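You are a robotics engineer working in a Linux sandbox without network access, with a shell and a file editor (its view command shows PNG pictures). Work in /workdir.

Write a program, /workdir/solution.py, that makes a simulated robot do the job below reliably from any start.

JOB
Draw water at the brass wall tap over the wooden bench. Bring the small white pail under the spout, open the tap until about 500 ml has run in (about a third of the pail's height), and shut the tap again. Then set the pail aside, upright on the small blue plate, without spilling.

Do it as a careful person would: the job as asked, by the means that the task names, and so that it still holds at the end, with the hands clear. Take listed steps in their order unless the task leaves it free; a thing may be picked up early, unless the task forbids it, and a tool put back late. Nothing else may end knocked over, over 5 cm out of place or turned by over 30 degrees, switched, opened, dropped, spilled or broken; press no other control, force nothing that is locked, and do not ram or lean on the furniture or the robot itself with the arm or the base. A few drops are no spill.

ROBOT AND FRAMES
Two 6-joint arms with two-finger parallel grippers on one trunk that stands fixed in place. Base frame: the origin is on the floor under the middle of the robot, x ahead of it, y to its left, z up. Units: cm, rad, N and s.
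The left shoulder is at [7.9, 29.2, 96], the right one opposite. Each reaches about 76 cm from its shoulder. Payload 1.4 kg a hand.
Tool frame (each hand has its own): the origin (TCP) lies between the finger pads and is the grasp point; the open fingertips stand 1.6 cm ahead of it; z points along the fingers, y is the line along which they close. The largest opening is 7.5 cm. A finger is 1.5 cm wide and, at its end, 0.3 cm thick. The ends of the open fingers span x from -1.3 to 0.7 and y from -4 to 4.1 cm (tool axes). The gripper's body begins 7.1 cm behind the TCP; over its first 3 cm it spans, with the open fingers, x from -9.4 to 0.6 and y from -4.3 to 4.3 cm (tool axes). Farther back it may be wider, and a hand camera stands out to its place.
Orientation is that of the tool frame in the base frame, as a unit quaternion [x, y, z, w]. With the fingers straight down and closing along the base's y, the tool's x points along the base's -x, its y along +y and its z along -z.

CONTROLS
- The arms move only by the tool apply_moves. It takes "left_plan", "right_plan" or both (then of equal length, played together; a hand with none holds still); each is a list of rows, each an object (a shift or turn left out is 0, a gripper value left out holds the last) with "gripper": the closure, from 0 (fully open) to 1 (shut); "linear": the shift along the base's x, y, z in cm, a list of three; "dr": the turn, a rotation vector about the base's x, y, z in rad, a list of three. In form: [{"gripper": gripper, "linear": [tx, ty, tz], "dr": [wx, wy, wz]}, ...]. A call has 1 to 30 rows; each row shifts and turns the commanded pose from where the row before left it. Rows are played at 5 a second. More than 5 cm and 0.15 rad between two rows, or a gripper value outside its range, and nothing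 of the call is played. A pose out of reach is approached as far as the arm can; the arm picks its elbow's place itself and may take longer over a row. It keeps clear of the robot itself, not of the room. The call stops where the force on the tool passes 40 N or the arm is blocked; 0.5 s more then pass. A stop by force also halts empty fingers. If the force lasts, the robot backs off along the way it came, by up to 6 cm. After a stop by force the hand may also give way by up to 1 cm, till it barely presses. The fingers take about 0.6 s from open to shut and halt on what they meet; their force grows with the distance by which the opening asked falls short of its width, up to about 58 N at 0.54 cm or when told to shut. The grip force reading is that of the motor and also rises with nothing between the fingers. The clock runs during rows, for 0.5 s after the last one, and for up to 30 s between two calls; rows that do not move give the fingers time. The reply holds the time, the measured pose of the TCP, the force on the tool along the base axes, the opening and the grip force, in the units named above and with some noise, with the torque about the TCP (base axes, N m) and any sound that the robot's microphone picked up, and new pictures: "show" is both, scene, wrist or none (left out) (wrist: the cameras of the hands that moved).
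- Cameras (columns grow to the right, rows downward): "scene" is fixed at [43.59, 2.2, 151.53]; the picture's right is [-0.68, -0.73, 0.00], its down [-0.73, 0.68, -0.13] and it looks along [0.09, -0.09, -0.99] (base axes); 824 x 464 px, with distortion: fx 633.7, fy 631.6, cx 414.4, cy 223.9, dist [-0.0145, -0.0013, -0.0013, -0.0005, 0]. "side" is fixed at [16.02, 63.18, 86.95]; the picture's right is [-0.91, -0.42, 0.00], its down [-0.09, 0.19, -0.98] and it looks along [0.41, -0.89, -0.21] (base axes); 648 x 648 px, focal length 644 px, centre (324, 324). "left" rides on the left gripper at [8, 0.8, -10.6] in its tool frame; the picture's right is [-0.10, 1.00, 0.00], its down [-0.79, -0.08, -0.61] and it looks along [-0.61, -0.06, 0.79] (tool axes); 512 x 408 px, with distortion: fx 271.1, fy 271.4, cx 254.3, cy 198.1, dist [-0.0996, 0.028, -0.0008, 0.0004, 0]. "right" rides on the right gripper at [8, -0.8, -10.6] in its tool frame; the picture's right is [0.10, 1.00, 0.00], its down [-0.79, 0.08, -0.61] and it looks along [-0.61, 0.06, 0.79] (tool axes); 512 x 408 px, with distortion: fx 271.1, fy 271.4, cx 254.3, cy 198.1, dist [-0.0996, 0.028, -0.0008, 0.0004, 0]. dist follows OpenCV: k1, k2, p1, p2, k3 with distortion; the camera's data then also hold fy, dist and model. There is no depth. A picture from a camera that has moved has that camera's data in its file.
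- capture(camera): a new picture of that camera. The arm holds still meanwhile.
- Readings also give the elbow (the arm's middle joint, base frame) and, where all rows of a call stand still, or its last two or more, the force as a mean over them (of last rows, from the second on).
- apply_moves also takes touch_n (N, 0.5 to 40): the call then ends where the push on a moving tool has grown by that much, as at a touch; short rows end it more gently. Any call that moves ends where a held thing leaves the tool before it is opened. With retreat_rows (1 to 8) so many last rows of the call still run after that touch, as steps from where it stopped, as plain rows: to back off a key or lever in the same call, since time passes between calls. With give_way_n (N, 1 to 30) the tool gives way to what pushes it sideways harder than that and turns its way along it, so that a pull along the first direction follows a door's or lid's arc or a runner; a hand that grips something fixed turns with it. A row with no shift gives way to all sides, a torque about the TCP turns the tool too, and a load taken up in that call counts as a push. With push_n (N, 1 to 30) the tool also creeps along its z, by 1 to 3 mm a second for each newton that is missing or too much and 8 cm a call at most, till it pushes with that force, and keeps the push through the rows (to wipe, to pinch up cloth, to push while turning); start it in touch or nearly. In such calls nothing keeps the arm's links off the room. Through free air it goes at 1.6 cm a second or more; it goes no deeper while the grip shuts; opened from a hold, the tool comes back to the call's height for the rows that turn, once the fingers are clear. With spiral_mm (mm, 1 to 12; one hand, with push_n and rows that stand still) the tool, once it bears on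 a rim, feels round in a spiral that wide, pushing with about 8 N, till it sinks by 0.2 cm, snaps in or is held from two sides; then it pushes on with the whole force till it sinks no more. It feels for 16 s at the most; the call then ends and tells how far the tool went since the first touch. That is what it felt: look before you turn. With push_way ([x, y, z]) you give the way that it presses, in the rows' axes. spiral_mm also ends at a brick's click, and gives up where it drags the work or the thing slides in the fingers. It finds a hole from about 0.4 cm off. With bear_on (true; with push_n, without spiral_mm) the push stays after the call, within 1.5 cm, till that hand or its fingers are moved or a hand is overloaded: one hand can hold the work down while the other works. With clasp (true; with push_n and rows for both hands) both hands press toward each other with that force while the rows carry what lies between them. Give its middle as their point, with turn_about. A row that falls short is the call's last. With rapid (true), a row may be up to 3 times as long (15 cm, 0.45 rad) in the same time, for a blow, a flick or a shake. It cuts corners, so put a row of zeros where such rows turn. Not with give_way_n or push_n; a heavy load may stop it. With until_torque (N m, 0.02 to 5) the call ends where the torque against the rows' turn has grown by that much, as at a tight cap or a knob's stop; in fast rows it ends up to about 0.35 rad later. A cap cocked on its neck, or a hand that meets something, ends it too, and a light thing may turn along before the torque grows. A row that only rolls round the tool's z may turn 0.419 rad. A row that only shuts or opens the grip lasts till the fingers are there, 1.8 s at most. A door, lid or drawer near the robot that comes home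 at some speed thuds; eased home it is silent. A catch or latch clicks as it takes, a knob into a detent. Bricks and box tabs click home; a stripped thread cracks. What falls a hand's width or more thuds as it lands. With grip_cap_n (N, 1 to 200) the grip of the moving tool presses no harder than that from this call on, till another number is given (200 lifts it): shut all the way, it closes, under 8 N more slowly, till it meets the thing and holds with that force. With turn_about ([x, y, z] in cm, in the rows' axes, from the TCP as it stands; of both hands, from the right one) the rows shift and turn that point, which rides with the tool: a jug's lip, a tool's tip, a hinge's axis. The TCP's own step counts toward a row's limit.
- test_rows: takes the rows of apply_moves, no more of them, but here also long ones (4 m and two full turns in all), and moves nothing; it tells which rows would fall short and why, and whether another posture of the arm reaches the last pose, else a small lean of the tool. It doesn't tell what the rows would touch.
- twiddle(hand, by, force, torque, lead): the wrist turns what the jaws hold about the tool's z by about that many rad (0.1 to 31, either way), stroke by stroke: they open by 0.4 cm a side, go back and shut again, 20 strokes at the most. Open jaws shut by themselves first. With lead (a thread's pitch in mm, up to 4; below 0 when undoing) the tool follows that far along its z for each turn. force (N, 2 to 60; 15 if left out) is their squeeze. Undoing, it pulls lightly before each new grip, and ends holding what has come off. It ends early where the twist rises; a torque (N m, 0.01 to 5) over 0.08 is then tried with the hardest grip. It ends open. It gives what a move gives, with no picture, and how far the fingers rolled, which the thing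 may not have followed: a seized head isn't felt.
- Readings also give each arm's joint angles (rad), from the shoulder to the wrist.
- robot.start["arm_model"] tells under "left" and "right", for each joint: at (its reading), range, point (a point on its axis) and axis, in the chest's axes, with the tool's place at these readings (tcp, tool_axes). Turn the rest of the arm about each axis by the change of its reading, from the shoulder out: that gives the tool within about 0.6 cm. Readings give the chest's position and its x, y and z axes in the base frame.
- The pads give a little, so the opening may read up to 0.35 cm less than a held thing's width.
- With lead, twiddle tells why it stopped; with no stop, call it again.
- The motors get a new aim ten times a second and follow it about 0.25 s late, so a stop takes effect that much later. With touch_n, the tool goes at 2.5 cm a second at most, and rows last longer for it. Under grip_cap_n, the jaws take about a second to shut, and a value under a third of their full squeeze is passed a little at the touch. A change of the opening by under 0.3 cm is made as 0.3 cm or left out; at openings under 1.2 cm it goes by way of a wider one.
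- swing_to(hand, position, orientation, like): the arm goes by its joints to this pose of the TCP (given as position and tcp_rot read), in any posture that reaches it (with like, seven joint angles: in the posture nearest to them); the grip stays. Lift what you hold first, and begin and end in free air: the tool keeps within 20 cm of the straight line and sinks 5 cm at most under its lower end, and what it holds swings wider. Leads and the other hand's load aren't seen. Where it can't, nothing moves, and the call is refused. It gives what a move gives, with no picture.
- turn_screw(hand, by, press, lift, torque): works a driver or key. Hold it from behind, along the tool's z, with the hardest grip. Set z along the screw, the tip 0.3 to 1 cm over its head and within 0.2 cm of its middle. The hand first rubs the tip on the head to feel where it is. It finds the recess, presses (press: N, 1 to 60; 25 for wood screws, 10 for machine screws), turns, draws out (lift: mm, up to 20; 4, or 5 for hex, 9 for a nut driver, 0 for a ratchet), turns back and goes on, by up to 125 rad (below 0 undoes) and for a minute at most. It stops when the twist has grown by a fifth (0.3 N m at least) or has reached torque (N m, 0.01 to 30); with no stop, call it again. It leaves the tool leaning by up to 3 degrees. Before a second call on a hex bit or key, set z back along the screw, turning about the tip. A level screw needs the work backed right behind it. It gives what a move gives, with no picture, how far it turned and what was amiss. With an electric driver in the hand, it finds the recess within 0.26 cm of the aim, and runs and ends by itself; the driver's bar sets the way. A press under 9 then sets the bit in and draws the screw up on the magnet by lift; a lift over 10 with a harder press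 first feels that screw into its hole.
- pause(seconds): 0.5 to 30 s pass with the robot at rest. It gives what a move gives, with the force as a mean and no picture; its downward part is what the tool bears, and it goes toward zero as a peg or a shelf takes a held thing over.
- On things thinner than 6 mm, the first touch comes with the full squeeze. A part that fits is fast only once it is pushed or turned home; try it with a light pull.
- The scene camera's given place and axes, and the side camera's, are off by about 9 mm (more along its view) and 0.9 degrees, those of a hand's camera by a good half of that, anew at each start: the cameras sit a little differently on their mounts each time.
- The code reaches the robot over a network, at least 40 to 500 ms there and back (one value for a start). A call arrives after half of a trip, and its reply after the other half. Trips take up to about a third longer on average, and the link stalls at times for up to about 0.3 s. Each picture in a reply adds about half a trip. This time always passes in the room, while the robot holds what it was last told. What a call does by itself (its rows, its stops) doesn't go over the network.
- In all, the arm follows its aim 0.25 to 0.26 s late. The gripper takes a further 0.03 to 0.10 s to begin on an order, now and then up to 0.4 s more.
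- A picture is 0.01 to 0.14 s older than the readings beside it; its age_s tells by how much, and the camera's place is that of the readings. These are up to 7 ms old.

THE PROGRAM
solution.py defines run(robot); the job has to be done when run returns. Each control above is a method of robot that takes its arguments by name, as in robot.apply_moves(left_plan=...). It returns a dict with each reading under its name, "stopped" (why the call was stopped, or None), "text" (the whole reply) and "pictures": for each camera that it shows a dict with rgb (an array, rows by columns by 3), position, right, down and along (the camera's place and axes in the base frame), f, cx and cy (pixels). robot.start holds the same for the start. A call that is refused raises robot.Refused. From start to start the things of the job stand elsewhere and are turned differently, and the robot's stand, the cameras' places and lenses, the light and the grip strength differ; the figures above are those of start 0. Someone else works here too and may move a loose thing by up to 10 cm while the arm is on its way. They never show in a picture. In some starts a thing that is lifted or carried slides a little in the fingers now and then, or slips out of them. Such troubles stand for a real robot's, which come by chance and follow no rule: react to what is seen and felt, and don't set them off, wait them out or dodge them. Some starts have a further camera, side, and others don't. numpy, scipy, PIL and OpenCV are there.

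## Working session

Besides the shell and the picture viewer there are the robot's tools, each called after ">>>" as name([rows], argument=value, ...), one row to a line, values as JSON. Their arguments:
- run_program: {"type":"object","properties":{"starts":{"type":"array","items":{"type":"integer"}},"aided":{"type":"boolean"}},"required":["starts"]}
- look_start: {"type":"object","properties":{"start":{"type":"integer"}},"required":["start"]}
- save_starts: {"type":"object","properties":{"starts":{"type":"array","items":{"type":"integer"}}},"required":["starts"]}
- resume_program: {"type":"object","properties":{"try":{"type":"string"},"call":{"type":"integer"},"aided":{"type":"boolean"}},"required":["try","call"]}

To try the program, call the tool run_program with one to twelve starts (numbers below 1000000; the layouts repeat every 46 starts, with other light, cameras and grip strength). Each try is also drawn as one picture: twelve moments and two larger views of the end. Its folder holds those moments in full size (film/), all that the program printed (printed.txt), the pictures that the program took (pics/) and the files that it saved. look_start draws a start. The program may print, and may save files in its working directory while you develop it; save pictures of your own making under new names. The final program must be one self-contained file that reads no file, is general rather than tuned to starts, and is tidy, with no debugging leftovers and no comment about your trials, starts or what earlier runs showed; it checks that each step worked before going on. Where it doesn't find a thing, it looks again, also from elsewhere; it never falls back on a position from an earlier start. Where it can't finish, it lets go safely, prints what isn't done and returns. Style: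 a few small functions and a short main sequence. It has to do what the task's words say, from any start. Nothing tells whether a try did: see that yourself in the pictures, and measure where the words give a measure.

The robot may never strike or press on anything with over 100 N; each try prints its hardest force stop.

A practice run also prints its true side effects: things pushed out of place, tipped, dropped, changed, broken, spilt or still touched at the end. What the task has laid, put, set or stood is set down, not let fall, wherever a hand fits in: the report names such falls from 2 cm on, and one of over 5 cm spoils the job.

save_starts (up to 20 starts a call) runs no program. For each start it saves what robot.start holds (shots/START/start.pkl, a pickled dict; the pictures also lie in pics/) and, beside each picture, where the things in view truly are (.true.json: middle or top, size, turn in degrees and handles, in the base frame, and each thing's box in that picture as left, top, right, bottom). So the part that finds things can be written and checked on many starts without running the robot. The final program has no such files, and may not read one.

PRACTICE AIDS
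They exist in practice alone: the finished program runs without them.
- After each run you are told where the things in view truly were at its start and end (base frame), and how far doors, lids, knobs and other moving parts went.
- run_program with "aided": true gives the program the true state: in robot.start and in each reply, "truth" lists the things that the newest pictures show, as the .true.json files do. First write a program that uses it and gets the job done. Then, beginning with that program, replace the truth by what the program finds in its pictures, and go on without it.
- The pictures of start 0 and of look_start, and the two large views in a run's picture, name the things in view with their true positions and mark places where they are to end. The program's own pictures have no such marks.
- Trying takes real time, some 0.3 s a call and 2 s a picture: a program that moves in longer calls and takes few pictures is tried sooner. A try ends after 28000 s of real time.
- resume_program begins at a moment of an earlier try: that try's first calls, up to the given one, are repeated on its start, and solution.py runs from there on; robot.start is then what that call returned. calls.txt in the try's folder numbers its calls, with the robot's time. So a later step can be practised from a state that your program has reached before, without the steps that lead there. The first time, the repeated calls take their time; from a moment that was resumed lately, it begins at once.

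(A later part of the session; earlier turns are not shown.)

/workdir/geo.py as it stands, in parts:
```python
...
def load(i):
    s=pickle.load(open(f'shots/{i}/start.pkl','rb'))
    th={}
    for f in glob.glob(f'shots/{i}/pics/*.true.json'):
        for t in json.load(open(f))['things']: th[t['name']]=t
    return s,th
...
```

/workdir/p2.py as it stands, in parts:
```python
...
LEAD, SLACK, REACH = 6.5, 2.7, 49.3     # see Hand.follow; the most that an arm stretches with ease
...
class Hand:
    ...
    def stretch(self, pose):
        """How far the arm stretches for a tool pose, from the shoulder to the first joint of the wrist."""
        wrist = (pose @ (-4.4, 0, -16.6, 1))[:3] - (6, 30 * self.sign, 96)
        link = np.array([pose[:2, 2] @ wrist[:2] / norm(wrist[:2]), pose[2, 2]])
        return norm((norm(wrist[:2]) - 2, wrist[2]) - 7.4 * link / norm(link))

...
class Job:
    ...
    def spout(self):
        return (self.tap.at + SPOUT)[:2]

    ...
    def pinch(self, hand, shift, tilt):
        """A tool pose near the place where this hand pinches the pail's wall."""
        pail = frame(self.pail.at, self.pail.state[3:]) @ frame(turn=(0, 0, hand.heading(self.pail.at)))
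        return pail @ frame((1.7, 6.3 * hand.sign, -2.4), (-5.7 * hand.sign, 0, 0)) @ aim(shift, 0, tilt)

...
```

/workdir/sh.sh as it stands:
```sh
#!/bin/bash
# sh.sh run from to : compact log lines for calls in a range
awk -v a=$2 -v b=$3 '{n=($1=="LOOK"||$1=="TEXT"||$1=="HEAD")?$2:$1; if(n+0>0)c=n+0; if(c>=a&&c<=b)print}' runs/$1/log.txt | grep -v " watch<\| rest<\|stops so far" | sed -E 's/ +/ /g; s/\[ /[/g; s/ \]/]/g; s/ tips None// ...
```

```bash
cd /workdir && ./sh.sh 047_start15 105 218 215
```

```text
 105 l t197.6 hold<fill to [64.1 9.57 57.42] err [0.35 -0.25 0.45] [-0.5 -1. 0.1] F [0.7, -0.1, -4.6] w 0.71 el 0.99 ht -9/53 lag [0.9 -0.1 1.6 0.1 -0.9 -0.] 
 106 l t199.0 hold<fill to [64.1 9.57 57.42] err [0.33 -0.2 0.48] [-0.5 -0.7 0.] F [3.0, -1.9, -6.3] w 0.71 el 0.99 ht -9/53 lag [0.6 0.1 1.1 0.6 -0.3 -0.1] 
 107 l t200.4 hold<fill to [64.1 9.57 57.42] err [0.29 -0.2 0.39] [-0.3 -0.5 0.2] F [-0.6, 0.2, -2.3] w 0.71 el 0.99 ht -9/53 lag [0.3 0.3 0.7 0.9 0.2 -0.3] 
LOOK 109 right t203.4 hold<fill<work {'tap': 0.74, 'plate': 0.99, 'pail': 0.67} fix [-3.39 -1.26 -0.18] [-5.65 7.94 2.11]
 head -0.0 (true -0.0) plate [49.66 22.13] true [50.6, 23.8, 46.2] pail [61.79 2.43 53.37] lean 1.6 true [62.6, 3.8, 52.3] 2
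LOOK 110 right t205.1 measure<fill<work {'tap': 0.7, 'plate': 1.0, 'pail': 0.68} fix [-3.4 -1.25 -0.18] [-5.67 7.92 2.11]
 head -0.0 (true -0.0) plate [49.66 22.13] true [50.6, 23.8, 46.2] pail [61.81 2.35 53.36] lean 2.0 true [62.6, 3.8, 52.3] 3
LEVEL 21.7 s, timed 503, gauge 484 (0.094) lean 2
 111 l t207.3 hold<carry to [63.64 10.01 57.53] err [0.43 -0.24 0.39] [-0.8 -1. 0.7] F [3.5, -2.1, -5.0] w 0.71 el 1.023 ht -9/52 lag [-0.2 0.5 0.3 1.6 1.2 -1.] 
LEVEL FAULT 112 hold<carry<serve lean 1 volume 503 width 0.7 -> 2.99
 TEXT 113 None ["left hand out of reach, approached as far as the arm can: row 1 (row 1: the arm can't take that pose from this posture; short by 0.0 cm and 0.052 rad)"]
 113 l t210.4 hold<carry to [63.64 10.01 57.53] err [0.35 -0.22 0.31] [-0.8 -1. 0.2] F [1.5, 0.4, -0.3] w 2.99 el 1.028 ht -10/52 lag [-0.5 0.7 -0. 2.4 2.1 -1.2] 
LOOK 115 right t213.1 hold<carry<serve<work {'tap': 0.78, 'plate': 0.99, 'pail': 0.66} fix [-3.54 -1.37 0.09] [-5.78 7.84 2.23]
 head -0.0 (true -0.0) plate [49.49 22.23] true [50.6, 23.8, 46.2] pail [60.82 2.43 53.87] lean 5.6 true [61.9, 4.3, 52.0] 0
 116 l t215.5 hold<carry to [64.11 10. 57.53] err [-0.62 0.46 -0.21] [-0.1 0.1 -0.2] F [-2.9, 1.2, 1.1] w 2.99 el 1.03 ht -8/50 lag [0.1 0.3 0.2 2.5 2.1 -1.1] 
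 117 l t217.0 hold<carry to [64.11 10. 57.53] err [0.74 -0.14 1.08] [-0.5 -1. -0.2] F [0.7, 0.3, -0.3] w 2.99 el 0.963 ht -9/51 lag [-0.6 0.4 -0.9 3. 3.1 -0.8] 
 118 l t218.4 hold<carry to [64.11 10. 57.53] err [-0.07 0.09 -0.07] [0.4 0.4 -0.1] F [-5.7, 2.8, 4.4] w 2.99 el 0.962 ht -8/50 lag [-0.5 0.3 -0.8 2.6 2.7 -0.8] 
 119 l t219.9 hold<carry to [64.24 10.2 57.23] err [-0.13 -0.02 -0.23] [-0.5 0.1 0.2] F [-10.4, 5.3, 7.5] w 2.99 el 0.897 ht -7/48 lag [-0.4 0.3 -0.6 3.1 2.6 -0.9] 
LOOK 121 right t222.6 hold<carry<serve<work {'tap': 0.65, 'plate': 0.99, 'pail': 0.64} fix [-3.26 -1.6 -0.4] [-5.75 7.84 2.15]
 head -0.0 (true -0.0) plate [49.58 21.98] true [50.6, 23.8, 46.2] pail [61.08 2.92 53.03] lean 4.0 true [61.9, 4.3, 52.0] 0
 122 l t224.9 hold<carry to [64.09 10.27 57.06] err [-0.03 0.1 -0.04] [0.4 -0.2 0.4] F [-3.2, 1.7, 2.6] w 2.99 el 0.803 ht -4/45 lag [-0.4 0.2 -0.6 2.7 3. -1.2] 
LOOK 123 right t226.0 hold<carry<serve<work {'tap': 0.69, 'plate': 0.98, 'pail': 0.67} fix [-3.14 -1.5 -0.45] [-5.78 7.82 2.16]
 head -0.0 (true -0.0) plate [49.71 22.02] true [50.6, 23.8, 46.2] pail [61.25 3.02 52.97] lean 4.1 true [61.9, 4.3, 52.0] 0
 124 l t228.2 hold<carry to [62.86 11.18 56.94] err [-0.24 -0.04 -0.92] [-0.4 0.2 0.3] F [5.1, -1.0, -3.8] w 3.01 el 0.819 ht -2/42 lag [-0.2 0.3 0.4 3. 2.8 -1.5] 
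 125 l t229.7 hold<carry to [62.86 11.18 56.94] err [-0.45 0.09 -0.51] [0.2 0.8 -0.1] F [8.4, -2.8, -7.2] w 2.99 el 0.85 ht -2/41 lag [0.3 0.2 0.9 2.8 2. -1.3] 
 126 l t231.1 hold<carry to [62.86 11.18 56.94] err [-0.23 0.15 -0.19] [0.6 0.6 0.] F [2.6, -1.8, -2.7] w 2.99 el 0.836 ht -1/41 lag [0.5 0. 1.1 2.2 1.4 -1.4] 
LOOK 127 right t232.1 hold<carry<serve<work {'tap': 0.66, 'plate': 0.94, 'pail': 0.62} fix [-3.05 -1.43 -0.5] [-5.8 7.82 2.17]
 head -0.0 (true -0.0) plate [49.79 22.03] true [50.6, 23.8, 46.2] pail [61.39 3.17 53.38] lean 5.5 true [61.8, 4.4, 52.0] 0
 128 l t234.4 hold<carry to [61.97 11.72 56.5] err [0.22 -0.12 0.18] [-0.1 -0.5 -0.3] F [-2.7, 1.3, -0.6] w 3.01 el 0.824 ht -0/39 lag [0.3 0.1 0.9 2.2 2. -1.1] 
 129 l t236.0 hold<carry to [61.31 12.1 56.18] err [0.47 -0.3 0.53] [-0.5 -1.3 -0.1] F [-4.9, 3.1, 1.8] w 3.01 el 0.808 ht 1/37 lag [-0.2 0.4 0.3 2.7 3.3 -1.1] 
 130 l t237.4 hold<carry to [61.31 12.1 56.18] err [0.26 -0.21 0.69] [-0.1 -0.1 -0.3] F [4.0, -2.8, -1.9] w 3.01 el 0.792 ht 1/36 lag [-0.4 0.6 -0.3 2.8 3.5 -0.9] 
 131 l t238.9 hold<carry to [61.31 12.1 56.18] err [0.23 -0.17 0.6] [-0.2 0.1 -0.] F [-6.0, 1.5, 4.1] w 3.01 el 0.785 ht 1/36 lag [-0.6 0.8 -1. 2.9 3.4 -0.8] 
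 132 l t240.3 hold<carry to [61.31 12.1 56.18] err [0.35 -0.21 0.3] [-0.2 -0.4 -0.] F [-8.2, 2.5, 5.6] w 3.01 el 0.77 ht 1/36 lag [-1. 1. -1.3 3.1 3.8 -0.8] 
LOOK 133 right t241.3 hold<carry<serve<work {'tap': 0.67, 'plate': 0.88, 'pail': 0.64} fix [-2.96 -1.29 -0.55] [-5.86 7.83 2.15]
 head -0.0 (true -0.0) plate [49.87 22.1] true [50.6, 23.8, 46.2] pail [61.33 3.48 53.28] lean 5.4 true [61.7, 4.7, 52.0] 0
 134 l t243.8 hold<carry to [61.02 12.1 56.37] err [0.41 -0.07 0.1] [-0.4 -1. 0.1] F [4.5, -2.7, -0.7] w 3.01 el 0.731 ht 2/35 lag [-1.4 1.1 -1.3 3.5 4.7 -1.] 
 135 l t245.5 hold<carry to [60.38 12.33 56.18] err [0.2 0. 0.07] [-0.2 -0.8 0.1] F [-0.6, 0.6, 1.0] w 3.01 el 0.709 ht 4/32 lag [-1.6 1.1 -1.4 3.6 5.5 -1.1] 
LOOK 136 right t246.5 hold<carry<serve<work {'tap': 0.65, 'plate': 0.87, 'pail': 0.63} fix [-3.07 -1.36 -0.55] [-5.91 7.77 2.18]
 head -0.0 (true -0.0) plate [49.78 22.04] true [50.6, 23.8, 46.2] pail [60.82 4.22 52.8] lean 4.1 true [61.4, 5.4, 52.0] 0
 137 l t248.6 hold<carry to [59.47 12.72 56.62] err [0.04 0.04 -0.53] [-0.4 -0.1 0.] F [10.6, -4.3, -4.2] w 2.99 el 0.773 ht 6/31 lag [-1.7 1. -0.9 4. 5.6 -1.2] 
 138 l t250.0 hold<carry to [58.36 13.09 56.64] err [-0.41 0.34 -0.49] [0.3 0.6 0.3] F [5.4, -2.1, -3.6] w 3.01 el 0.866 ht 10/29 lag [-1.2 0.7 -0.4 3.6 5. -1.4] 
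 139 l t251.5 hold<carry to [58.36 13.09 56.64] err [-0.73 0.44 -0.39] [0.9 1.6 0.2] F [-3.6, 2.8, -0.4] w 3.03 el 0.859 ht 11/28 lag [-0.5 0.3 0. 2.7 3.4 -1.6] 
 140 l t252.9 hold<carry to [58.36 13.09 56.64] err [-0.77 0.4 -0.34] [0.9 1.6 0.3] F [-1.3, 1.7, -0.2] w 3.01 el 0.859 ht 12/28 lag [0.3 -0.1 0.4 1.8 1.8 -1.9] 
 141 l t254.4 hold<carry to [58.36 13.09 56.64] err [-0.47 0.32 -0.24] [0.9 0.8 0.] F [1.5, 1.1, -1.5] w 3.01 el 0.86 ht 11/29 lag [0.7 -0.5 0.6 0.9 1. -1.8] 
 142 l t255.8 hold<carry to [58.36 13.09 56.64] err [0.02 0.13 0.13] [0.5 0.1 -0.] F [-2.3, 2.9, 1.3] w 3.01 el 0.85 ht 10/30 lag [0.7 -0.6 0.5 0.5 0.9 -1.8] 
LOOK 143 right t256.8 hold<carry<serve<work {'tap': 0.7, 'plate': 0.92, 'pail': 0.76} fix [-2.95 -1.42 -0.61] [-5.75 7.8 2.17]
 head -0.0 (true -0.0) plate [49.95 21.97] true [50.6, 23.8, 46.2] pail [59.41 6.84 52.82] lean 2.0 true [60.1, 7.6, 52.0] 0
 144 l t258.9 hold<carry to [57.94 12.36 56.9] err [0.54 0.31 0.32] [-0.1 -1. 0.3] F [-8.3, 6.0, 4.0] w 3.03 el 0.829 ht 10/30 lag [0.2 -0.9 0.2 0.6 1.9 -2.1] 
 145 l t260.3 hold<carry to [57.94 12.36 56.9] err [0.42 0.02 0.43] [0. -0.4 0.] F [-8.6, 5.4, 5.1] w 3.03 el 0.806 ht 10/29 lag [-0.2 -0.9 -0.3 0.5 2.3 -2.2] 
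 146 l t261.7 hold<carry to [57.5 11.51 56.73] err [0.65 -0.27 0.62] [-0.1 -1.2 0.] F [-8.5, 4.7, 5.3] w 3.03 el 0.761 ht 10/29 lag [-0.9 -0.7 -0.9 0.6 3.5 -2.2] 
 147 l t263.2 hold<carry to [57.5 11.51 56.73] err [0.52 -0.22 0.32] [-0.1 -1.2 0.] F [6.1, -2.0, -0.8] w 3.03 el 0.77 ht 10/29 lag [-1.4 -0.4 -1.2 0.7 4.6 -2.2] 
 148 l t264.6 hold<carry to [57.5 11.51 56.73] err [-0.05 -0.07 -0.33] [-0.1 -0.3 -0.] F [4.0, -0.2, 1.0] w 3.03 el 0.778 ht 10/28 lag [-1.3 -0.4 -0.9 0.8 5. -2.2] 
LOOK 149 right t265.6 hold<carry<serve<work {'tap': 0.65, 'plate': 0.89, 'pail': 0.68} fix [-3.03 -1.32 -0.56] [-5.87 7.75 2.18]
 head -0.0 (true -0.0) plate [49.84 22.07] true [50.6, 23.8, 46.2] pail [59.45 5.05 52.64] lean 3.4 true [60.0, 6.0, 52.0] 0
 150 l t268.0 hold<carry to [56.6 11.42 56.8] err [-0.07 -0.12 -0.16] [-1. 0.1 0.4] F [-4.7, 3.8, 4.1] w 3.03 el 0.735 ht 13/25 lag [-1.3 -0.3 -0.7 1.7 4.9 -2.6] 
LOOK 151 right t269.0 hold<carry<serve<work {'tap': 0.66, 'plate': 0.83, 'pail': 0.73} fix [-3. -1.38 -0.59] [-5.77 7.79 2.16]
 head -0.0 (true -0.0) plate [49.92 22.03] true [50.6, 23.8, 46.2] pail [59.03 5. 52.66] lean 3.4 true [59.5, 5.9, 52.0] 0
 152 l t271.1 hold<carry to [55.72 11.79 57.57] err [0.1 -0.37 -0.74] [-0.6 -0.4 -0.1] F [6.1, -1.5, -0.6] w 3.03 el 0.742 ht 15/24 lag [-1.4 0.1 -0. 2.2 5.3 -2.4] 
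 153 l t272.5 hold<carry to [55.72 11.79 57.57] err [-1.05 0.08 -0.1] [0.5 2.2 -0.3] F [-5.6, 3.0, 3.0] w 2.99 el 0.787 ht 20/21 lag [-0.3 0.1 0.1 1.7 3.1 -2.1] 
 154 l t273.9 hold<carry to [55.72 11.79 57.57] err [-0.55 -0.04 0.24] [0.5 1.7 -0.6] F [-10.4, 4.4, 6.3] w 3.01 el 0.768 ht 19/22 lag [0.2 0.1 -0.1 1.2 1.5 -1.6] 
 155 l t275.3 hold<carry to [55.72 11.79 57.57] err [-0.1 0.09 0.01] [0.5 0.1 -0.2] F [-7.3, 4.3, 4.4] w 3.01 el 0.78 ht 18/24 lag [0.3 0. -0.2 0.8 1.4 -1.3] 
 156 l t276.8 hold<carry to [54.9 12.3 58.49] err [-0.06 -0.08 -0.94] [-0.4 -0.6 -0.2] F [-6.6, 3.8, 3.0] w 2.99 el 0.824 ht 20/22 lag [0.4 0.1 0.8 1.2 2. -1.1] 
 157 l t278.2 hold<carry to [54.9 12.3 58.49] err [-0.05 -0.02 -0.19] [-0.2 0.1 0.2] F [-0.2, 0.3, -1.1] w 2.99 el 0.813 ht 21/22 lag [0.4 0.1 1. 1.3 1.9 -1.3] 
 158 l t280.0 hold<carry to [54.1 12.79 59.5] err [0.34 -0.32 0.2] [-0.8 -0.7 -0.1] F [11.4, -5.7, -7.9] w 3.01 el 0.85 ht 24/21 lag [0.1 0.4 0.8 2.1 2.7 -1.2] 
LOOK 159 right t281.1 hold<carry<serve<work {'tap': 0.69, 'plate': 0.73, 'pail': 0.71} fix [-2.71 -1.24 -0.77] [-5.77 7.77 2.14]
 head -0.0 (true -0.0) plate [50.3 21.89] true [50.6, 23.8, 46.2] pail [57.26 5.97 52.35] lean 3.3 true [57.5, 6.6, 52.0] 0
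 160 l t283.1 hold<carry to [54.36 12.73 61.04] err [-0.2 -0.07 -0.16] [0.1 0. 0.2] F [-2.3, 0.9, -2.0] w 3.01 el 0.846 ht 26/20 lag [0.3 0.5 0.9 2. 2.6 -1.5] 
 161 l t284.8 hold<carry to [54.31 12.99 62.36] err [-0.44 0.55 -0.1] [1.1 1. -0.1] F [-2.5, 0.9, -1.4] w 2.99 el 0.831 ht 31/18 lag [0.8 -0.1 1. 0.9 1.6 -1.4] 
 162 l t286.3 hold<carry to [54.31 12.99 62.36] err [0.78 -0.25 0.96] [-0.1 -0.9 -0.2] F [1.6, -0.7, -1.3] w 2.99 el 0.791 ht 26/19 lag [-0. 0.2 0.1 1. 2.5 -1.2] 
 163 l t287.7 hold<carry to [54.31 12.99 62.36] err [-0.22 0.18 -0.3] [-0.1 0.3 0.] F [-8.3, 3.1, 2.4] w 2.99 el 0.836 ht 27/18 lag [0.2 -0. 0.4 1.1 2.2 -1.2] 
LOOK 164 right t288.7 hold<carry<serve<work {'tap': 0.7, 'plate': 0.72, 'pail': 0.76} fix [-2.63 -1.2 -0.83] [-5.76 7.77 2.15]
 head -0.0 (true -0.0) plate [50.38 21.89] true [50.6, 23.8, 46.2] pail [57.14 6. 52.14] lean 3.6 true [57.3, 6.8, 52.0] 0
 165 l t291.1 hold<carry to [54.13 13.22 63.63] err [-0.35 -0.02 -0.38] [-0.3 0.4 0.1] F [-0.8, -1.3, -1.0] w 2.99 el 0.799 ht 33/17 lag [0.5 0. 0.7 1.3 1.8 -1.4] 
 166 l t292.7 hold<carry to [54.12 13.29 65.15] err [0.8 -0.42 0.99] [-1. -1.3 0.2] F [-5.5, 2.4, 2.9] w 2.99 el 0.686 ht 33/17 lag [-0.3 0.4 -0.3 2.3 3.1 -1.6] 
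 167 l t294.1 hold<carry to [54.12 13.29 65.15] err [-0.07 0.02 0.08] [0.4 0.3 -0.1] F [-11.7, 6.5, 4.6] w 2.99 el 0.686 ht 40/17 lag [-0.2 0.4 -0.4 2. 2.8 -1.5] 
LOOK 168 right t295.1 hold<carry<serve<work {'tap': 0.7, 'plate': 0.8, 'pail': 0.85} fix [-2.64 -1.24 -0.79] [-5.75 7.75 2.15]
 head -0.0 (true -0.0) plate [50.38 21.86] true [50.6, 23.8, 46.2] pail [57.11 5.93 52.12] lean 3.6 true [57.3, 6.8, 52.0] 0
 169 l t297.5 hold<carry to [54.13 13.34 66.79] err [0.05 0.04 -0.] [-0.1 -0.2 -0.] F [-12.3, 5.6, 3.9] w 2.99 el 0.583 ht 45/16 lag [-0.3 0.4 -0.4 2. 3. -1.4] 
 170 l t299.3 hold<carry to [54.19 13.35 68.32] err [0.02 -0.03 -0.07] [0. -0.1 -0.3] F [-3.8, 2.3, 2.4] w 2.99 el 0.321 ht 51/16 lag [-0.3 0.4 -0.3 1.9 3.2 -1.1] 
LOOK 171 right t300.4 hold<carry<serve<work {'tap': 0.68, 'plate': 0.78, 'pail': 0.81} fix [-2.61 -1.29 -0.79] [-5.76 7.74 2.16]
 head -0.0 (true -0.0) plate [50.4 21.81] true [50.6, 23.8, 46.2] pail [57.13 5.89 52.05] lean 3.4 true [57.3, 6.8, 52.0] 0
TROUBLE 300.4 the pail did not get to its place
 TEXT 172 None ["left hand out of reach, approached as far as the arm can: row 2 (row 2: the arm can't take that pose from this posture; short by 0.6 cm and 0.017 rad)"]
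 172 l t302.3 hold<carry to [53.93 13.43 69.61] err [-0.08 0.05 -1.58] [-1.2 -1.2 -0.1] F [-3.4, 0.7, 0.1] w 2.99 el 0.34 ht 55/16 lag [0. 0.3 -0.1 1.5 2.3 -1.2] 
 TEXT 173 None ["left hand out of reach, approached as far as the arm can: row 3 (row 3: the arm can't take that pose from this posture; short by 0.5 cm and 0.017 rad)"]
 173 l t303.8 hold<carry to [53.93 13.43 69.61] err [-0.34 0.17 -0.92] [-0.6 -0.6 -0.1] F [-1.9, 0.6, 1.4] w 2.99 el 0.305 ht 58/16 lag [0. 0.3 -0.1 1.5 2.3 -1.2] 
 TEXT 174 None ["left hand out of reach, approached as far as the arm can: row 2 (row 2: the arm can't take that pose from this posture; short by 0.6 cm and 0.017 rad)"]
 174 l t305.0 hold<carry to [53.93 13.43 69.61] err [-0.56 0.23 -1.05] [-0.5 -0.2 -0.2] F [1.3, -0.5, -1.0] w 2.99 el 0.339 ht 59/16 lag [0. 0.3 -0.1 1.5 2.3 -1.2] 
 TEXT 175 None ["left hand out of reach, approached as far as the arm can: row 2 (row 2: the arm can't take that pose from this posture; short by 0.5 cm and 0.0 rad)"]
 175 l t306.2 hold<carry to [53.93 13.43 69.61] err [-0.63 0.24 -0.77] [-0.3 0. -0.1] F [-2.5, 1.7, -0.3] w 2.99 el 0.328 ht 60/16 lag [0. 0.3 -0.1 1.5 2.3 -1.2] 
 TEXT 176 None ["left hand out of reach, approached as far as the arm can: row 2 (row 2: the arm can't take that pose from this posture; short by 0.6 cm and 0.0 rad)"]
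 176 l t307.4 hold<carry to [53.93 13.43 69.61] err [-0.84 0.41 -1.09] [0. 0.7 -0.2] F [2.3, 0.1, -3.6] w 2.99 el 0.257 ht 62/16 lag [0. 0.3 -0.1 1.5 2.3 -1.2] 
 177 l t309.1 relax<hold<carry to [53.88 13.73 67.91] err [1.2 -0.76 1.9] [-2.3 -5.1 1.4] F [-4.6, 2.7, 2.7] w 2.99 el 0.323 ht 46/17 lag [-1.2 0.8 -1.9 2.3 5.1 -1.4] 
LEVEL held up 177 hold<carry<serve<wor
LOOK 178 right t310.1 hold<carry<serve<work {'tap': 0.71, 'plate': 0.78, 'pail': 0.92} fix [-2.39 -1.14 -0.93] [-5.78 7.7 2.17]
 head -0.0 (true -0.0) plate [50.7 21.68] true [50.6, 23.8, 46.2] pail [57.37 5.98 51.97] lean 3.7 true [57.3, 6.8, 52.0] 0
 TEXT 179 None ["left hand out of reach, approached as far as the arm can: row 3 (row 3: the arm can't take that pose from this posture; short by 0.6 cm and 0.017 rad)"]
 179 l t312.2 hold<carry to [55.02 12.85 71.57] err [-0.28 0.22 -1.05] [-0.8 -0.8 -0.1] F [-0.5, -0.2, 1.4] w 2.99 el 0.309 ht 49/17 lag [-1.1 0.7 -2.1 2.3 4.9 -1.5] 
 TEXT 180 None ["left hand out of reach, approached as far as the arm can: row 2 (row 2: the arm can't take that pose from this posture; short by 0.5 cm and 0.017 rad)"]
 180 l t313.5 hold<carry to [55.02 12.85 71.57] err [-0.63 0.39 -1.34] [-0.5 -0.1 -0.1] F [3.8, -0.9, -3.4] w 2.99 el 0.34 ht 51/17 lag [-1.1 0.7 -2.1 2.3 4.9 -1.5] 
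 TEXT 181 None ["left hand out of reach, approached as far as the arm can: row 2 (row 2: the arm can't take that pose from this posture; short by 0.6 cm and 0.0 rad)"]
 181 l t314.7 hold<carry to [55.02 12.85 71.57] err [-0.71 0.43 -1.43] [-0.4 0.1 -0.1] F [2.6, -0.9, -1.0] w 2.99 el 0.342 ht 52/17 lag [-1.1 0.7 -2.1 2.3 4.9 -1.5] 
 TEXT 182 None ["left hand out of reach, approached as far as the arm can: row 2 (row 2: the arm can't take that pose from this posture; short by 0.6 cm and 0.0 rad)"]
 182 l t316.0 hold<carry to [55.02 12.85 71.57] err [-0.57 0.25 -0.46] [-0.2 -0.3 -0.2] F [-4.1, 2.9, 2.0] w 2.99 el 0.323 ht 51/17 lag [-1.1 0.7 -2.1 2.3 4.9 -1.5] 
 TEXT 183 None ["left hand out of reach, approached as far as the arm can: row 2 (row 2: the arm can't take that pose from this posture; short by 0.4 cm and 0.0 rad)"]
 183 l t317.4 hold<carry to [55.02 12.85 71.57] err [-0.66 0.28 -0.4] [-0.2 -0. -0.2] F [-2.0, 2.1, 2.7] w 2.99 el 0.3 ht 52/17 lag [-1.1 0.7 -2.1 2.3 4.9 -1.5] 
 TEXT 184 None ["left hand out of reach, approached as far as the arm can: row 2 (row 2: the arm can't take that pose from this posture; short by 0.9 cm and 0.017 rad)"]
 184 l t318.7 hold<carry to [55.06 12.69 73.13] err [-0.94 0.58 -2.22] [-1.4 -0.8 -0.2] F [-0.7, 0.5, -0.8] w 2.99 el 0.314 ht 54/17 lag [-1.1 0.7 -2.1 2.3 4.9 -1.5] 
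 TEXT 185 None ["left hand out of reach, approached as far as the arm can: row 2 (row 2: the arm can't take that pose from this posture; short by 0.7 cm and 0.0 rad)"]
 185 l t319.9 hold<carry to [55.06 12.69 73.13] err [-1.1 0.64 -2.39] [-1. -0.6 -0.3] F [0.9, -0.2, -1.7] w 2.99 el 0.367 ht 55/17 lag [-1.1 0.7 -2.1 2.3 4.9 -1.5] 
 TEXT 186 None ["left hand out of reach, approached as far as the arm can: row 2 (row 2: the arm can't take that pose from this posture; short by 0.7 cm and 0.0 rad)"]
 186 l t321.2 hold<carry to [55.06 12.69 73.13] err [-1.17 0.68 -2.1] [-0.9 -0.4 -0.2] F [-1.6, 0.6, -1.7] w 2.99 el 0.361 ht 55/17 lag [-1.1 0.7 -2.1 2.3 4.9 -1.5] 
 TEXT 187 None ["left hand out of reach, approached as far as the arm can: row 2 (row 2: the arm can't take that pose from this posture; short by 0.8 cm and 0.0 rad)"]
 187 l t322.4 hold<carry to [55.06 12.69 73.13] err [-1.13 0.65 -1.73] [-1. -0.6 -0.3] F [6.3, -1.7, -1.9] w 2.99 el 0.377 ht 55/17 lag [-1.1 0.7 -2.1 2.3 4.9 -1.5] 
 TEXT 188 None ["left hand out of reach, approached as far as the arm can: row 2 (row 2: the arm can't take that pose from this posture; short by 0.8 cm and 0.017 rad)"]
 188 l t323.7 hold<carry to [55.06 12.69 73.13] err [-0.52 0.36 -0.52] [-1.5 -1.9 -0.3] F [-1.6, 1.4, 0.2] w 2.99 el 0.337 ht 50/18 lag [-1.1 0.7 -2.1 2.3 4.9 -1.5] 
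LOOK 189 right t324.7 hold<carry<serve<work {'tap': 0.71, 'plate': 0.81, 'pail': 0.9} fix [-2.7 -1.47 -0.63] [-5.77 7.75 2.14]
 head -0.0 (true -0.0) plate [50.3 21.71] true [50.6, 23.8, 46.2] pail [57.02 5.68 52.23] lean 3.6 true [57.3, 6.8, 52.0] 0
 TEXT 190 None ["left hand out of reach, approached as far as the arm can: row 2 (row 2: the arm can't take that pose from this posture; short by 0.5 cm and 0.017 rad)"]
 190 l t326.7 hold<carry to [54.78 12.99 74.01] err [-0.66 0.25 -1.6] [-0.7 -0.4 -0.3] F [3.8, -1.4, -1.2] w 2.99 el 0.354 ht 54/18 lag [-1.1 0.7 -2.1 2.3 4.9 -1.5] 
 TEXT 191 None ["left hand out of reach, approached as far as the arm can: row 2 (row 2: the arm can't take that pose from this posture; short by 0.6 cm and 0.0 rad)"]
 191 l t327.9 hold<carry to [54.78 12.99 74.01] err [-0.45 0.12 -0.58] [-0.7 -1. 0.2] F [-3.2, 1.7, 3.0] w 2.99 el 0.309 ht 53/18 lag [-1.1 0.7 -2.1 2.3 4.9 -1.5] 
 TEXT 192 None ["left hand out of reach, approached as far as the arm can: row 2 (row 2: the arm can't take that pose from this posture; short by 0.5 cm and 0.017 rad)"]
 192 l t329.2 hold<carry to [54.78 12.99 74.01] err [-0.43 0.14 -0.55] [-0.7 -1.1 0.2] F [-0.7, 0.4, 0.5] w 2.99 el 0.307 ht 52/18 lag [-1.1 0.7 -2.1 2.3 4.9 -1.5] 
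 TEXT 193 None ["left hand out of reach, approached as far as the arm can: row 2 (row 2: the arm can't take that pose from this posture; short by 0.6 cm and 0.017 rad)"]
 193 l t330.4 hold<carry to [54.78 12.99 74.01] err [-0.97 0.34 -1.22] [-0.2 0.3 0.2] F [0.7, 0.8, -1.7] w 2.99 el 0.257 ht 57/18 lag [-1.1 0.7 -2.1 2.3 4.9 -1.5] 
 TEXT 194 None ["left hand out of reach, approached as far as the arm can: row 2 (row 2: the arm can't take that pose from this posture; short by 0.6 cm and 0.0 rad)"]
 194 l t331.7 hold<carry to [54.78 12.99 74.01] err [-1.51 0.6 -2.18] [0.6 1.7 0.2] F [1.3, 0.1, -3.1] w 2.99 el 0.255 ht 62/18 lag [-1.1 0.7 -2.1 2.3 4.9 -1.5] 
 195 l t333.5 relax<hold<carry to [53.43 13.77 70.53] err [2.01 -1.04 3.97] [-2.9 -7.2 1.5] F [-2.6, 1.0, 1.9] w 2.99 el 0.295 ht 44/19 lag [-2. 1. -4. 2.9 7.2 -1.5] 
LEVEL held up 195 hold<carry<serve<wor
LOOK 196 right t334.6 hold<carry<serve<work {'tap': 0.71, 'plate': 0.81, 'pail': 0.85} fix [-2.48 -1.26 -0.8] [-5.74 7.74 2.16]
 head -0.0 (true -0.0) plate [50.51 21.83] true [50.6, 23.8, 46.2] pail [57.22 5.92 52.07] lean 3.4 true [57.3, 6.8, 52.0] 0
 TEXT 197 None ["left hand out of reach, approached as far as the arm can: row 2 (row 2: the arm can't take that pose from this posture; short by 0.8 cm and 0.017 rad)"]
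 197 l t336.5 hold<carry to [55.62 12.52 76.01] err [-0.5 0.37 -1.41] [-0.8 -0.4 -0.2] F [-4.1, 1.8, 1.3] w 2.99 el 0.318 ht 46/19 lag [-2. 1.1 -4.2 3. 7.3 -1.5] 
 TEXT 198 None ["left hand out of reach, approached as far as the arm can: row 2 (row 2: the arm can't take that pose from this posture; short by 0.6 cm and 0.0 rad)"]
 198 l t337.8 hold<carry to [55.62 12.52 76.01] err [-0.57 0.4 -1.56] [-0.6 -0.1 -0.1] F [-0.2, 0.1, -1.5] w 2.99 el 0.267 ht 47/18 lag [-2. 1.1 -4.2 3. 7.3 -1.5] 
 TEXT 199 None ["left hand out of reach, approached as far as the arm can: row 2 (row 2: the arm can't take that pose from this posture; short by 0.6 cm and 0.0 rad)"]
 199 l t339.1 hold<carry to [55.62 12.52 76.01] err [-0.54 0.33 -1.42] [-0.7 -0.3 -0.2] F [-0.4, -0.1, -1.6] w 2.99 el 0.307 ht 47/19 lag [-2. 1.1 -4.2 3. 7.3 -1.5] 
 TEXT 200 None ["left hand out of reach, approached as far as the arm can: row 2 (row 2: the arm can't take that pose from this posture; short by 0.6 cm and 0.0 rad)"]
 200 l t340.3 hold<carry to [55.62 12.52 76.01] err [-0.79 0.44 -1.46] [-0.4 0.2 -0.2] F [-2.5, 0.8, -1.0] w 2.99 el 0.311 ht 48/18 lag [-2. 1.1 -4.2 3. 7.3 -1.5] 
 TEXT 201 None ["left hand out of reach, approached as far as the arm can: row 2 (row 2: the arm can't take that pose from this posture; short by 0.8 cm and 0.0 rad)"]
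 201 l t341.5 hold<carry to [55.62 12.52 76.01] err [-0.84 0.4 -1.31] [-0.3 0.2 -0.2] F [-0.7, 0.6, -0.1] w 2.99 el 0.349 ht 49/18 lag [-2. 1.1 -4.2 3. 7.3 -1.5] 
 202 l t343.0 relax<hold<carry to [53.43 13.77 70.53] err [2.2 -1.15 5.03] [-3.1 -7.9 1.4] F [-1.8, 0.8, 0.4] w 2.99 el 0.319 ht 42/19 lag [-2.2 1.1 -5. 3.1 7.9 -1.4] 
LEVEL held up 202 hold<carry<serve<wor
LOOK 203 right t344.1 hold<carry<serve<work {'tap': 0.71, 'plate': 0.8, 'pail': 0.85} fix [-2.36 -1.11 -0.92] [-5.74 7.74 2.15]
 head -0.0 (true -0.0) plate [50.66 21.83] true [50.6, 23.8, 46.2] pail [57.34 6.1 51.92] lean 3.2 true [57.3, 6.8, 52.0] 0
TROUBLE 344.1 the pail did not get to its place
 TEXT 204 None ["left hand out of reach, approached as far as the arm can: row 2 (row 2: the arm can't take that pose from this posture; short by 0.8 cm and 0.017 rad)"]
 204 l t346.1 hold<carry to [55.73 12.36 76.96] err [-0.19 0.25 -1.38] [-1.1 -1. -0.1] F [-0.2, 0.2, -0.7] w 2.99 el 0.312 ht 43/19 lag [-2.2 1.1 -5. 3.1 7.9 -1.4] 
 TEXT 205 None ["left hand out of reach, approached as far as the arm can: row 2 (row 2: the arm can't take that pose from this posture; short by 0.6 cm and 0.017 rad)"]
 205 l t347.4 hold<carry to [55.73 12.36 76.96] err [-0.57 0.39 -1.63] [-0.6 -0.3 -0.2] F [0.4, -0.2, -1.1] w 2.99 el 0.349 ht 45/19 lag [-2.2 1.1 -5. 3.1 7.9 -1.4] 
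 TEXT 206 None ["left hand out of reach, approached as far as the arm can: row 2 (row 2: the arm can't take that pose from this posture; short by 0.7 cm and 0.0 rad)"]
 206 l t348.6 hold<carry to [55.73 12.36 76.96] err [-0.61 0.4 -1.43] [-0.5 -0.1 -0.2] F [-0.7, 1.2, -2.1] w 2.99 el 0.344 ht 46/19 lag [-2.2 1.1 -5. 3.1 7.9 -1.4] 
 TEXT 207 None ["left hand out of reach, approached as far as the arm can: row 2 (row 2: the arm can't take that pose from this posture; short by 0.6 cm and 0.0 rad)"]
 207 l t349.9 hold<carry to [55.73 12.36 76.96] err [-0.77 0.49 -1.27] [-0.5 0.2 -0.1] F [7.3, -3.5, -3.0] w 2.99 el 0.372 ht 46/19 lag [-2.2 1.1 -5. 3.1 7.9 -1.4] 
 TEXT 208 None ["left hand out of reach, approached as far as the arm can: row 2 (row 2: the arm can't take that pose from this posture; short by 0.6 cm and 0.0 rad)"]
 208 l t351.1 hold<carry to [55.73 12.36 76.96] err [-0.78 0.46 -1.05] [-0.5 0.1 -0.1] F [-1.4, 0.8, -1.7] w 2.99 el 0.377 ht 46/19 lag [-2.2 1.1 -5. 3.1 7.9 -1.4] 
 209 l t352.6 relax<hold<carry to [53.43 13.77 70.53] err [2.5 -1.33 5.56] [-3.4 -8.7 1.4] F [1.4, 0.1, -0.6] w 2.99 el 0.26 ht 40/20 lag [-2.5 1.3 -5.6 3.4 8.7 -1.4] 
LEVEL held up 209 hold<carry<serve<wor
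LOOK 210 right t353.6 hold<carry<serve<work {'tap': 0.73, 'plate': 0.8, 'pail': 0.84} fix [-2.29 -1.06 -0.99] [-5.73 7.73 2.15]
 head -0.0 (true -0.0) plate [50.74 21.87] true [50.6, 23.8, 46.2] pail [57.4 6.15 51.84] lean 3.2 true [57.3, 6.8, 52.0] 0
 TEXT 211 None ["left hand out of reach, approached as far as the arm can: row 1 (row 1: the arm can't take that pose from this posture; short by 0.4 cm and 0.0 rad)"]
 211 l t355.5 hold<carry to [55.89 12.15 77.45] err [0.2 0.21 -0.96] [-1.5 -2. -0.1] F [-2.5, 0.7, -1.4] w 2.99 el 0.318 ht 39/20 lag [-2.4 1.3 -5.5 3.3 8.4 -1.5] 
 TEXT 212 None ["left hand out of reach, approached as far as the arm can: row 2 (row 2: the arm can't take that pose from this posture; short by 0.5 cm and 0.017 rad)"]
 212 l t356.7 hold<carry to [55.89 12.15 77.45] err [-0.2 0.32 -0.49] [-1. -1.1 -0.2] F [-3.7, 1.2, 0.3] w 2.99 el 0.326 ht 41/20 lag [-2.4 1.3 -5.5 3.3 8.4 -1.5] 
 TEXT 213 None ["left hand out of reach, approached as far as the arm can: row 2 (row 2: the arm can't take that pose from this posture; short by 0.5 cm and 0.017 rad)"]
 213 l t358.2 hold<carry to [55.89 12.15 77.45] err [-0.48 0.44 -0.63] [-0.6 -0.6 0.1] F [-4.8, 2.8, 1.5] w 2.99 el 0.312 ht 43/19 lag [-2.4 1.3 -5.5 3.3 8.4 -1.5] 
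 TEXT 214 None ["left hand out of reach, approached as far as the arm can: row 2 (row 2: the arm can't take that pose from this posture; short by 0.5 cm and 0.0 rad)"]
 214 l t359.4 hold<carry to [55.89 12.15 77.45] err [-0.68 0.51 -1.02] [-0.3 -0.1 0.1] F [1.2, 0.6, -1.8] w 2.99 el 0.257 ht 45/19 lag [-2.4 1.3 -5.5 3.3 8.4 -1.5] 
 TEXT 215 None ["left hand out of reach, approached as far as the arm can: row 2 (row 2: the arm can't take that pose from this posture; short by 0.8 cm and 0.0 rad)"]
 215 l t360.8 hold<carry to [55.89 12.15 77.45] err [-1.1 0.65 -1.69] [0.1 1.2 0.1] F [1.9, -0.1, -4.2] w 2.99 el 0.26 ht 48/19 lag [-2.4 1.3 -5.5 3.3 8.4 -1.5] 
 216 l t362.4 relax<hold<carry to [53.43 13.77 70.53] err [2.01 -1.26 5.1] [-2.6 -7.9 1.7] F [0.5, 1.7, -3.9] w 2.99 el 0.225 ht 44/19 lag [-2. 1.3 -5.1 2.6 7.9 -1.7] 
LEVEL held up 216 hold<carry<serve<wor
LOOK 217 right t363.4 hold<carry<serve<work {'tap': 0.67, 'plate': 0.81, 'pail': 0.87} fix [-2.27 -1.01 -1.02] [-5.73 7.74 2.17]
 head -0.0 (true -0.0) plate [50.79 21.9] true [50.6, 23.8, 46.2] pail [57.45 6.14 51.84] lean 3.3 true [57.3, 6.8, 52.0] 0
 TEXT 218 None ["left hand out of reach, approached as far as the arm can: row 2 (row 2: the arm can't take that pose from this posture; short by 0.5 cm and 0.017 rad)"]
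 218 l t365.4 hold<carry to [55.8 12.05 77.32] err [0.13 0.21 -0.74] [-1.5 -1.6 -0.4] F [-0.5, -0.1, -2.8] w 2.99 el 0.272 ht 40/20 lag [-2.3 1.4 -5.3 2.9 8.6 -1.7] 
```

```bash
cd /workdir && cat p1.py p2.py > sol_dev.py && cat > reach.py <<'E'
import pickle,numpy as np
from sol_dev import *
np.set_printoptions(precision=1,suppress=True,linewidth=200)
st=pickle.load(open('shots/0/start.pkl','rb'))
class R: start=st
L=pickle.load(open('L.pkl','rb'))
for n,pail,plate,tap in L:
    j=Job(R); j.tap.state[:2]=tap; j.plate.state[:2]=plate
    worst=(0,)
    bad=0;tot=0
    for dx in range(-10,11):
        for dy in range(-10,11):
            p=np.array(pail[:2])+(dx,dy)
            if dx*dx+dy*dy>100 or p[0]>tap[0]-1.3 or norm(p-plate)<15: continue
            j.pail.state[:2]=p
            s=[h.stretch(j.pinch(h,(0,0,0),58)) for h in (j.left,j.right)]
            tot+=1; bad+=min(s)>REACH+1
            worst=max(worst,(round(min(s),1),*p.round(1),round(norm(p-j.spout()),1),np.round(s,1).tolist()))
    print(n,np.round(pail,1),tap,'bad %d/%d'%(bad,tot),[float(x) if np.isscalar(x) else x for x in worst])
E
python reach.py
```

```text
0 [ 51.9 -19. ] [69.1  0. ] bad 0/313 [43.9, 61.9, -19.0, 19.1, [58.7, 43.9]]
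1 [ 42.1 -13.6] [59.1  0. ] bad 0/317 [39.1, 51.1, -9.6, 10.1, [45.5, 39.1]]
2 [ 45.6 -20.1] [59.1 -5. ] bad 0/317 [39.7, 54.6, -16.1, 11.1, [51.6, 39.7]]
3 [ 44.9 -15.1] [69.1  0. ] bad 0/255 [40.3, 53.9, -11.1, 15.1, [48.4, 40.3]]
4 [ 58.1 -20.8] [69.1  0. ] bad 0/316 [48.1, 67.1, -16.8, 17.0, [61.0, 48.1]]
5 [ 39.8 -26.3] [64.1  0. ] bad 0/317 [35.7, 49.8, -26.3, 27.9, [56.0, 35.7]]
6 [ 51.3 -20.3] [64.1  5. ] bad 0/317 [43.3, 61.3, -20.3, 25.4, [59.1, 43.3]]
7 [ 47.3 -28.4] [59.1  5. ] bad 0/317 [40.1, 57.3, -28.4, 33.5, [61.9, 40.1]]
8 [ 43.2 -20.5] [64.1  5. ] bad 0/317 [38.2, 53.2, -20.5, 26.2, [54.0, 38.2]]
9 [ 41.7 -17.6] [64.1  5. ] bad 0/317 [37.9, 50.7, -13.6, 20.5, [48.1, 37.9]]
10 [ 53.1 -33.3] [64.1  0. ] bad 0/316 [43.5, 62.1, -36.3, 36.4, [70.4, 43.5]]
11 [ 38.9 -25.2] [64.1  0. ] bad 0/302 [35.3, 48.9, -25.2, 27.2, [54.7, 35.3]]
12 [44.9 -7.3] [64.1  5. ] bad 0/317 [42.6, 52.9, -1.3, 8.9, [42.6, 42.6]]
14 [ 44.6 -20.7] [64.1  5. ] bad 0/317 [39.0, 54.6, -20.7, 26.1, [55.0, 39.0]]
16 [ 60.9 -20. ] [69.1  5. ] bad 0/279 [48.9, 66.9, -12.0, 17.2, [58.3, 48.9]]
17 [ 46.3 -12.6] [59.1  5. ] bad 0/317 [41.7, 55.3, -8.6, 13.6, [47.9, 41.7]]
18 [ 45.8 -17.2] [64.1  5. ] bad 0/317 [40.3, 54.8, -13.2, 18.7, [50.4, 40.3]]
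19 [ 55.8 -29.4] [69.1  0. ] bad 0/317 [45.9, 65.8, -29.4, 29.4, [68.0, 45.9]]
20 [ 47.9 -23.4] [59.1  0. ] bad 0/316 [40.5, 56.9, -19.4, 19.6, [55.6, 40.5]]
21 [ 51.3 -10.2] [69.1  0. ] bad 0/317 [45.6, 60.3, -6.2, 7.3, [50.3, 45.6]]
23 [ 48.4 -13.9] [64.1  0. ] bad 0/288 [42.7, 57.4, -9.9, 10.1, [50.0, 42.7]]
24 [ 53.  -22.4] [64.1  0. ] bad 0/316 [44.1, 62.0, -18.4, 18.6, [58.4, 44.1]]
26 [ 55.  -26.1] [64.1 -5. ] bad 0/294 [44.0, 62.0, -19.1, 14.4, [58.6, 44.0]]
27 [ 44.6 -24.1] [64.1  0. ] bad 0/317 [38.6, 54.6, -24.1, 24.5, [57.3, 38.6]]
28 [ 40.1 -19.6] [64.1  0. ] bad 0/297 [36.7, 49.1, -15.6, 18.6, [48.2, 36.7]]
29 [ 37.9 -26.2] [59.1  0. ] bad 0/317 [34.7, 47.9, -26.2, 26.9, [54.9, 34.7]]
30 [ 35.9 -34.6] [59.1 -5. ] bad 0/317 [33.6, 45.9, -34.6, 30.7, [60.2, 33.6]]
31 [ 53.9 -11.4] [64.1  5. ] bad 0/301 [47.0, 61.9, -5.4, 10.7, [51.2, 47.0]]
32 [ 45.8 -22.8] [59.1  0. ] bad 0/317 [39.5, 55.8, -22.8, 22.9, [57.1, 39.5]]
33 [ 45.4 -39.5] [64.1 -5. ] bad 0/317 [39.3, 55.4, -39.5, 34.7, [68.9, 39.3]]
34 [ 50.3 -22.6] [64.1 -5. ] bad 0/298 [42.4, 60.3, -22.6, 17.6, [59.7, 42.4]]
35 [ 48.2 -22.9] [64.1  0. ] bad 0/317 [41.0, 58.2, -22.9, 22.9, [58.7, 41.0]]
36 [ 34.9 -33.6] [59.1  0. ] bad 0/317 [33.1, 44.9, -33.6, 34.9, [59.0, 33.1]]
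37 [ 49.7 -19.8] [64.1 -5. ] bad 0/317 [42.3, 59.7, -19.8, 14.8, [57.4, 42.3]]
38 [ 38.  -40.5] [59.1  0. ] bad 0/317 [35.2, 48.0, -40.5, 41.0, [65.9, 35.2]]
39 [ 54.  -23.2] [64.1  0. ] bad 0/307 [44.3, 62.0, -17.2, 17.4, [57.6, 44.3]]
41 [ 54.5 -32.8] [69.1  0. ] bad 0/317 [45.0, 64.5, -32.8, 32.8, [69.5, 45.0]]
42 [ 42.6 -17. ] [64.1  5. ] bad 0/317 [38.5, 51.6, -13.0, 19.5, [48.2, 38.5]]
43 [ 38.6 -12. ] [64.1  0. ] bad 0/316 [37.7, 46.6, -6.0, 14.0, [40.9, 37.7]]
44 [59.  -7.3] [69.1  5. ] bad 17/286 [52.4, 67.0, -1.3, 6.9, [53.5, 52.4]]
45 [ 32.1 -33. ] [59.1  0. ] bad 0/317 [31.7, 42.1, -33.0, 35.1, [57.2, 31.7]]
```

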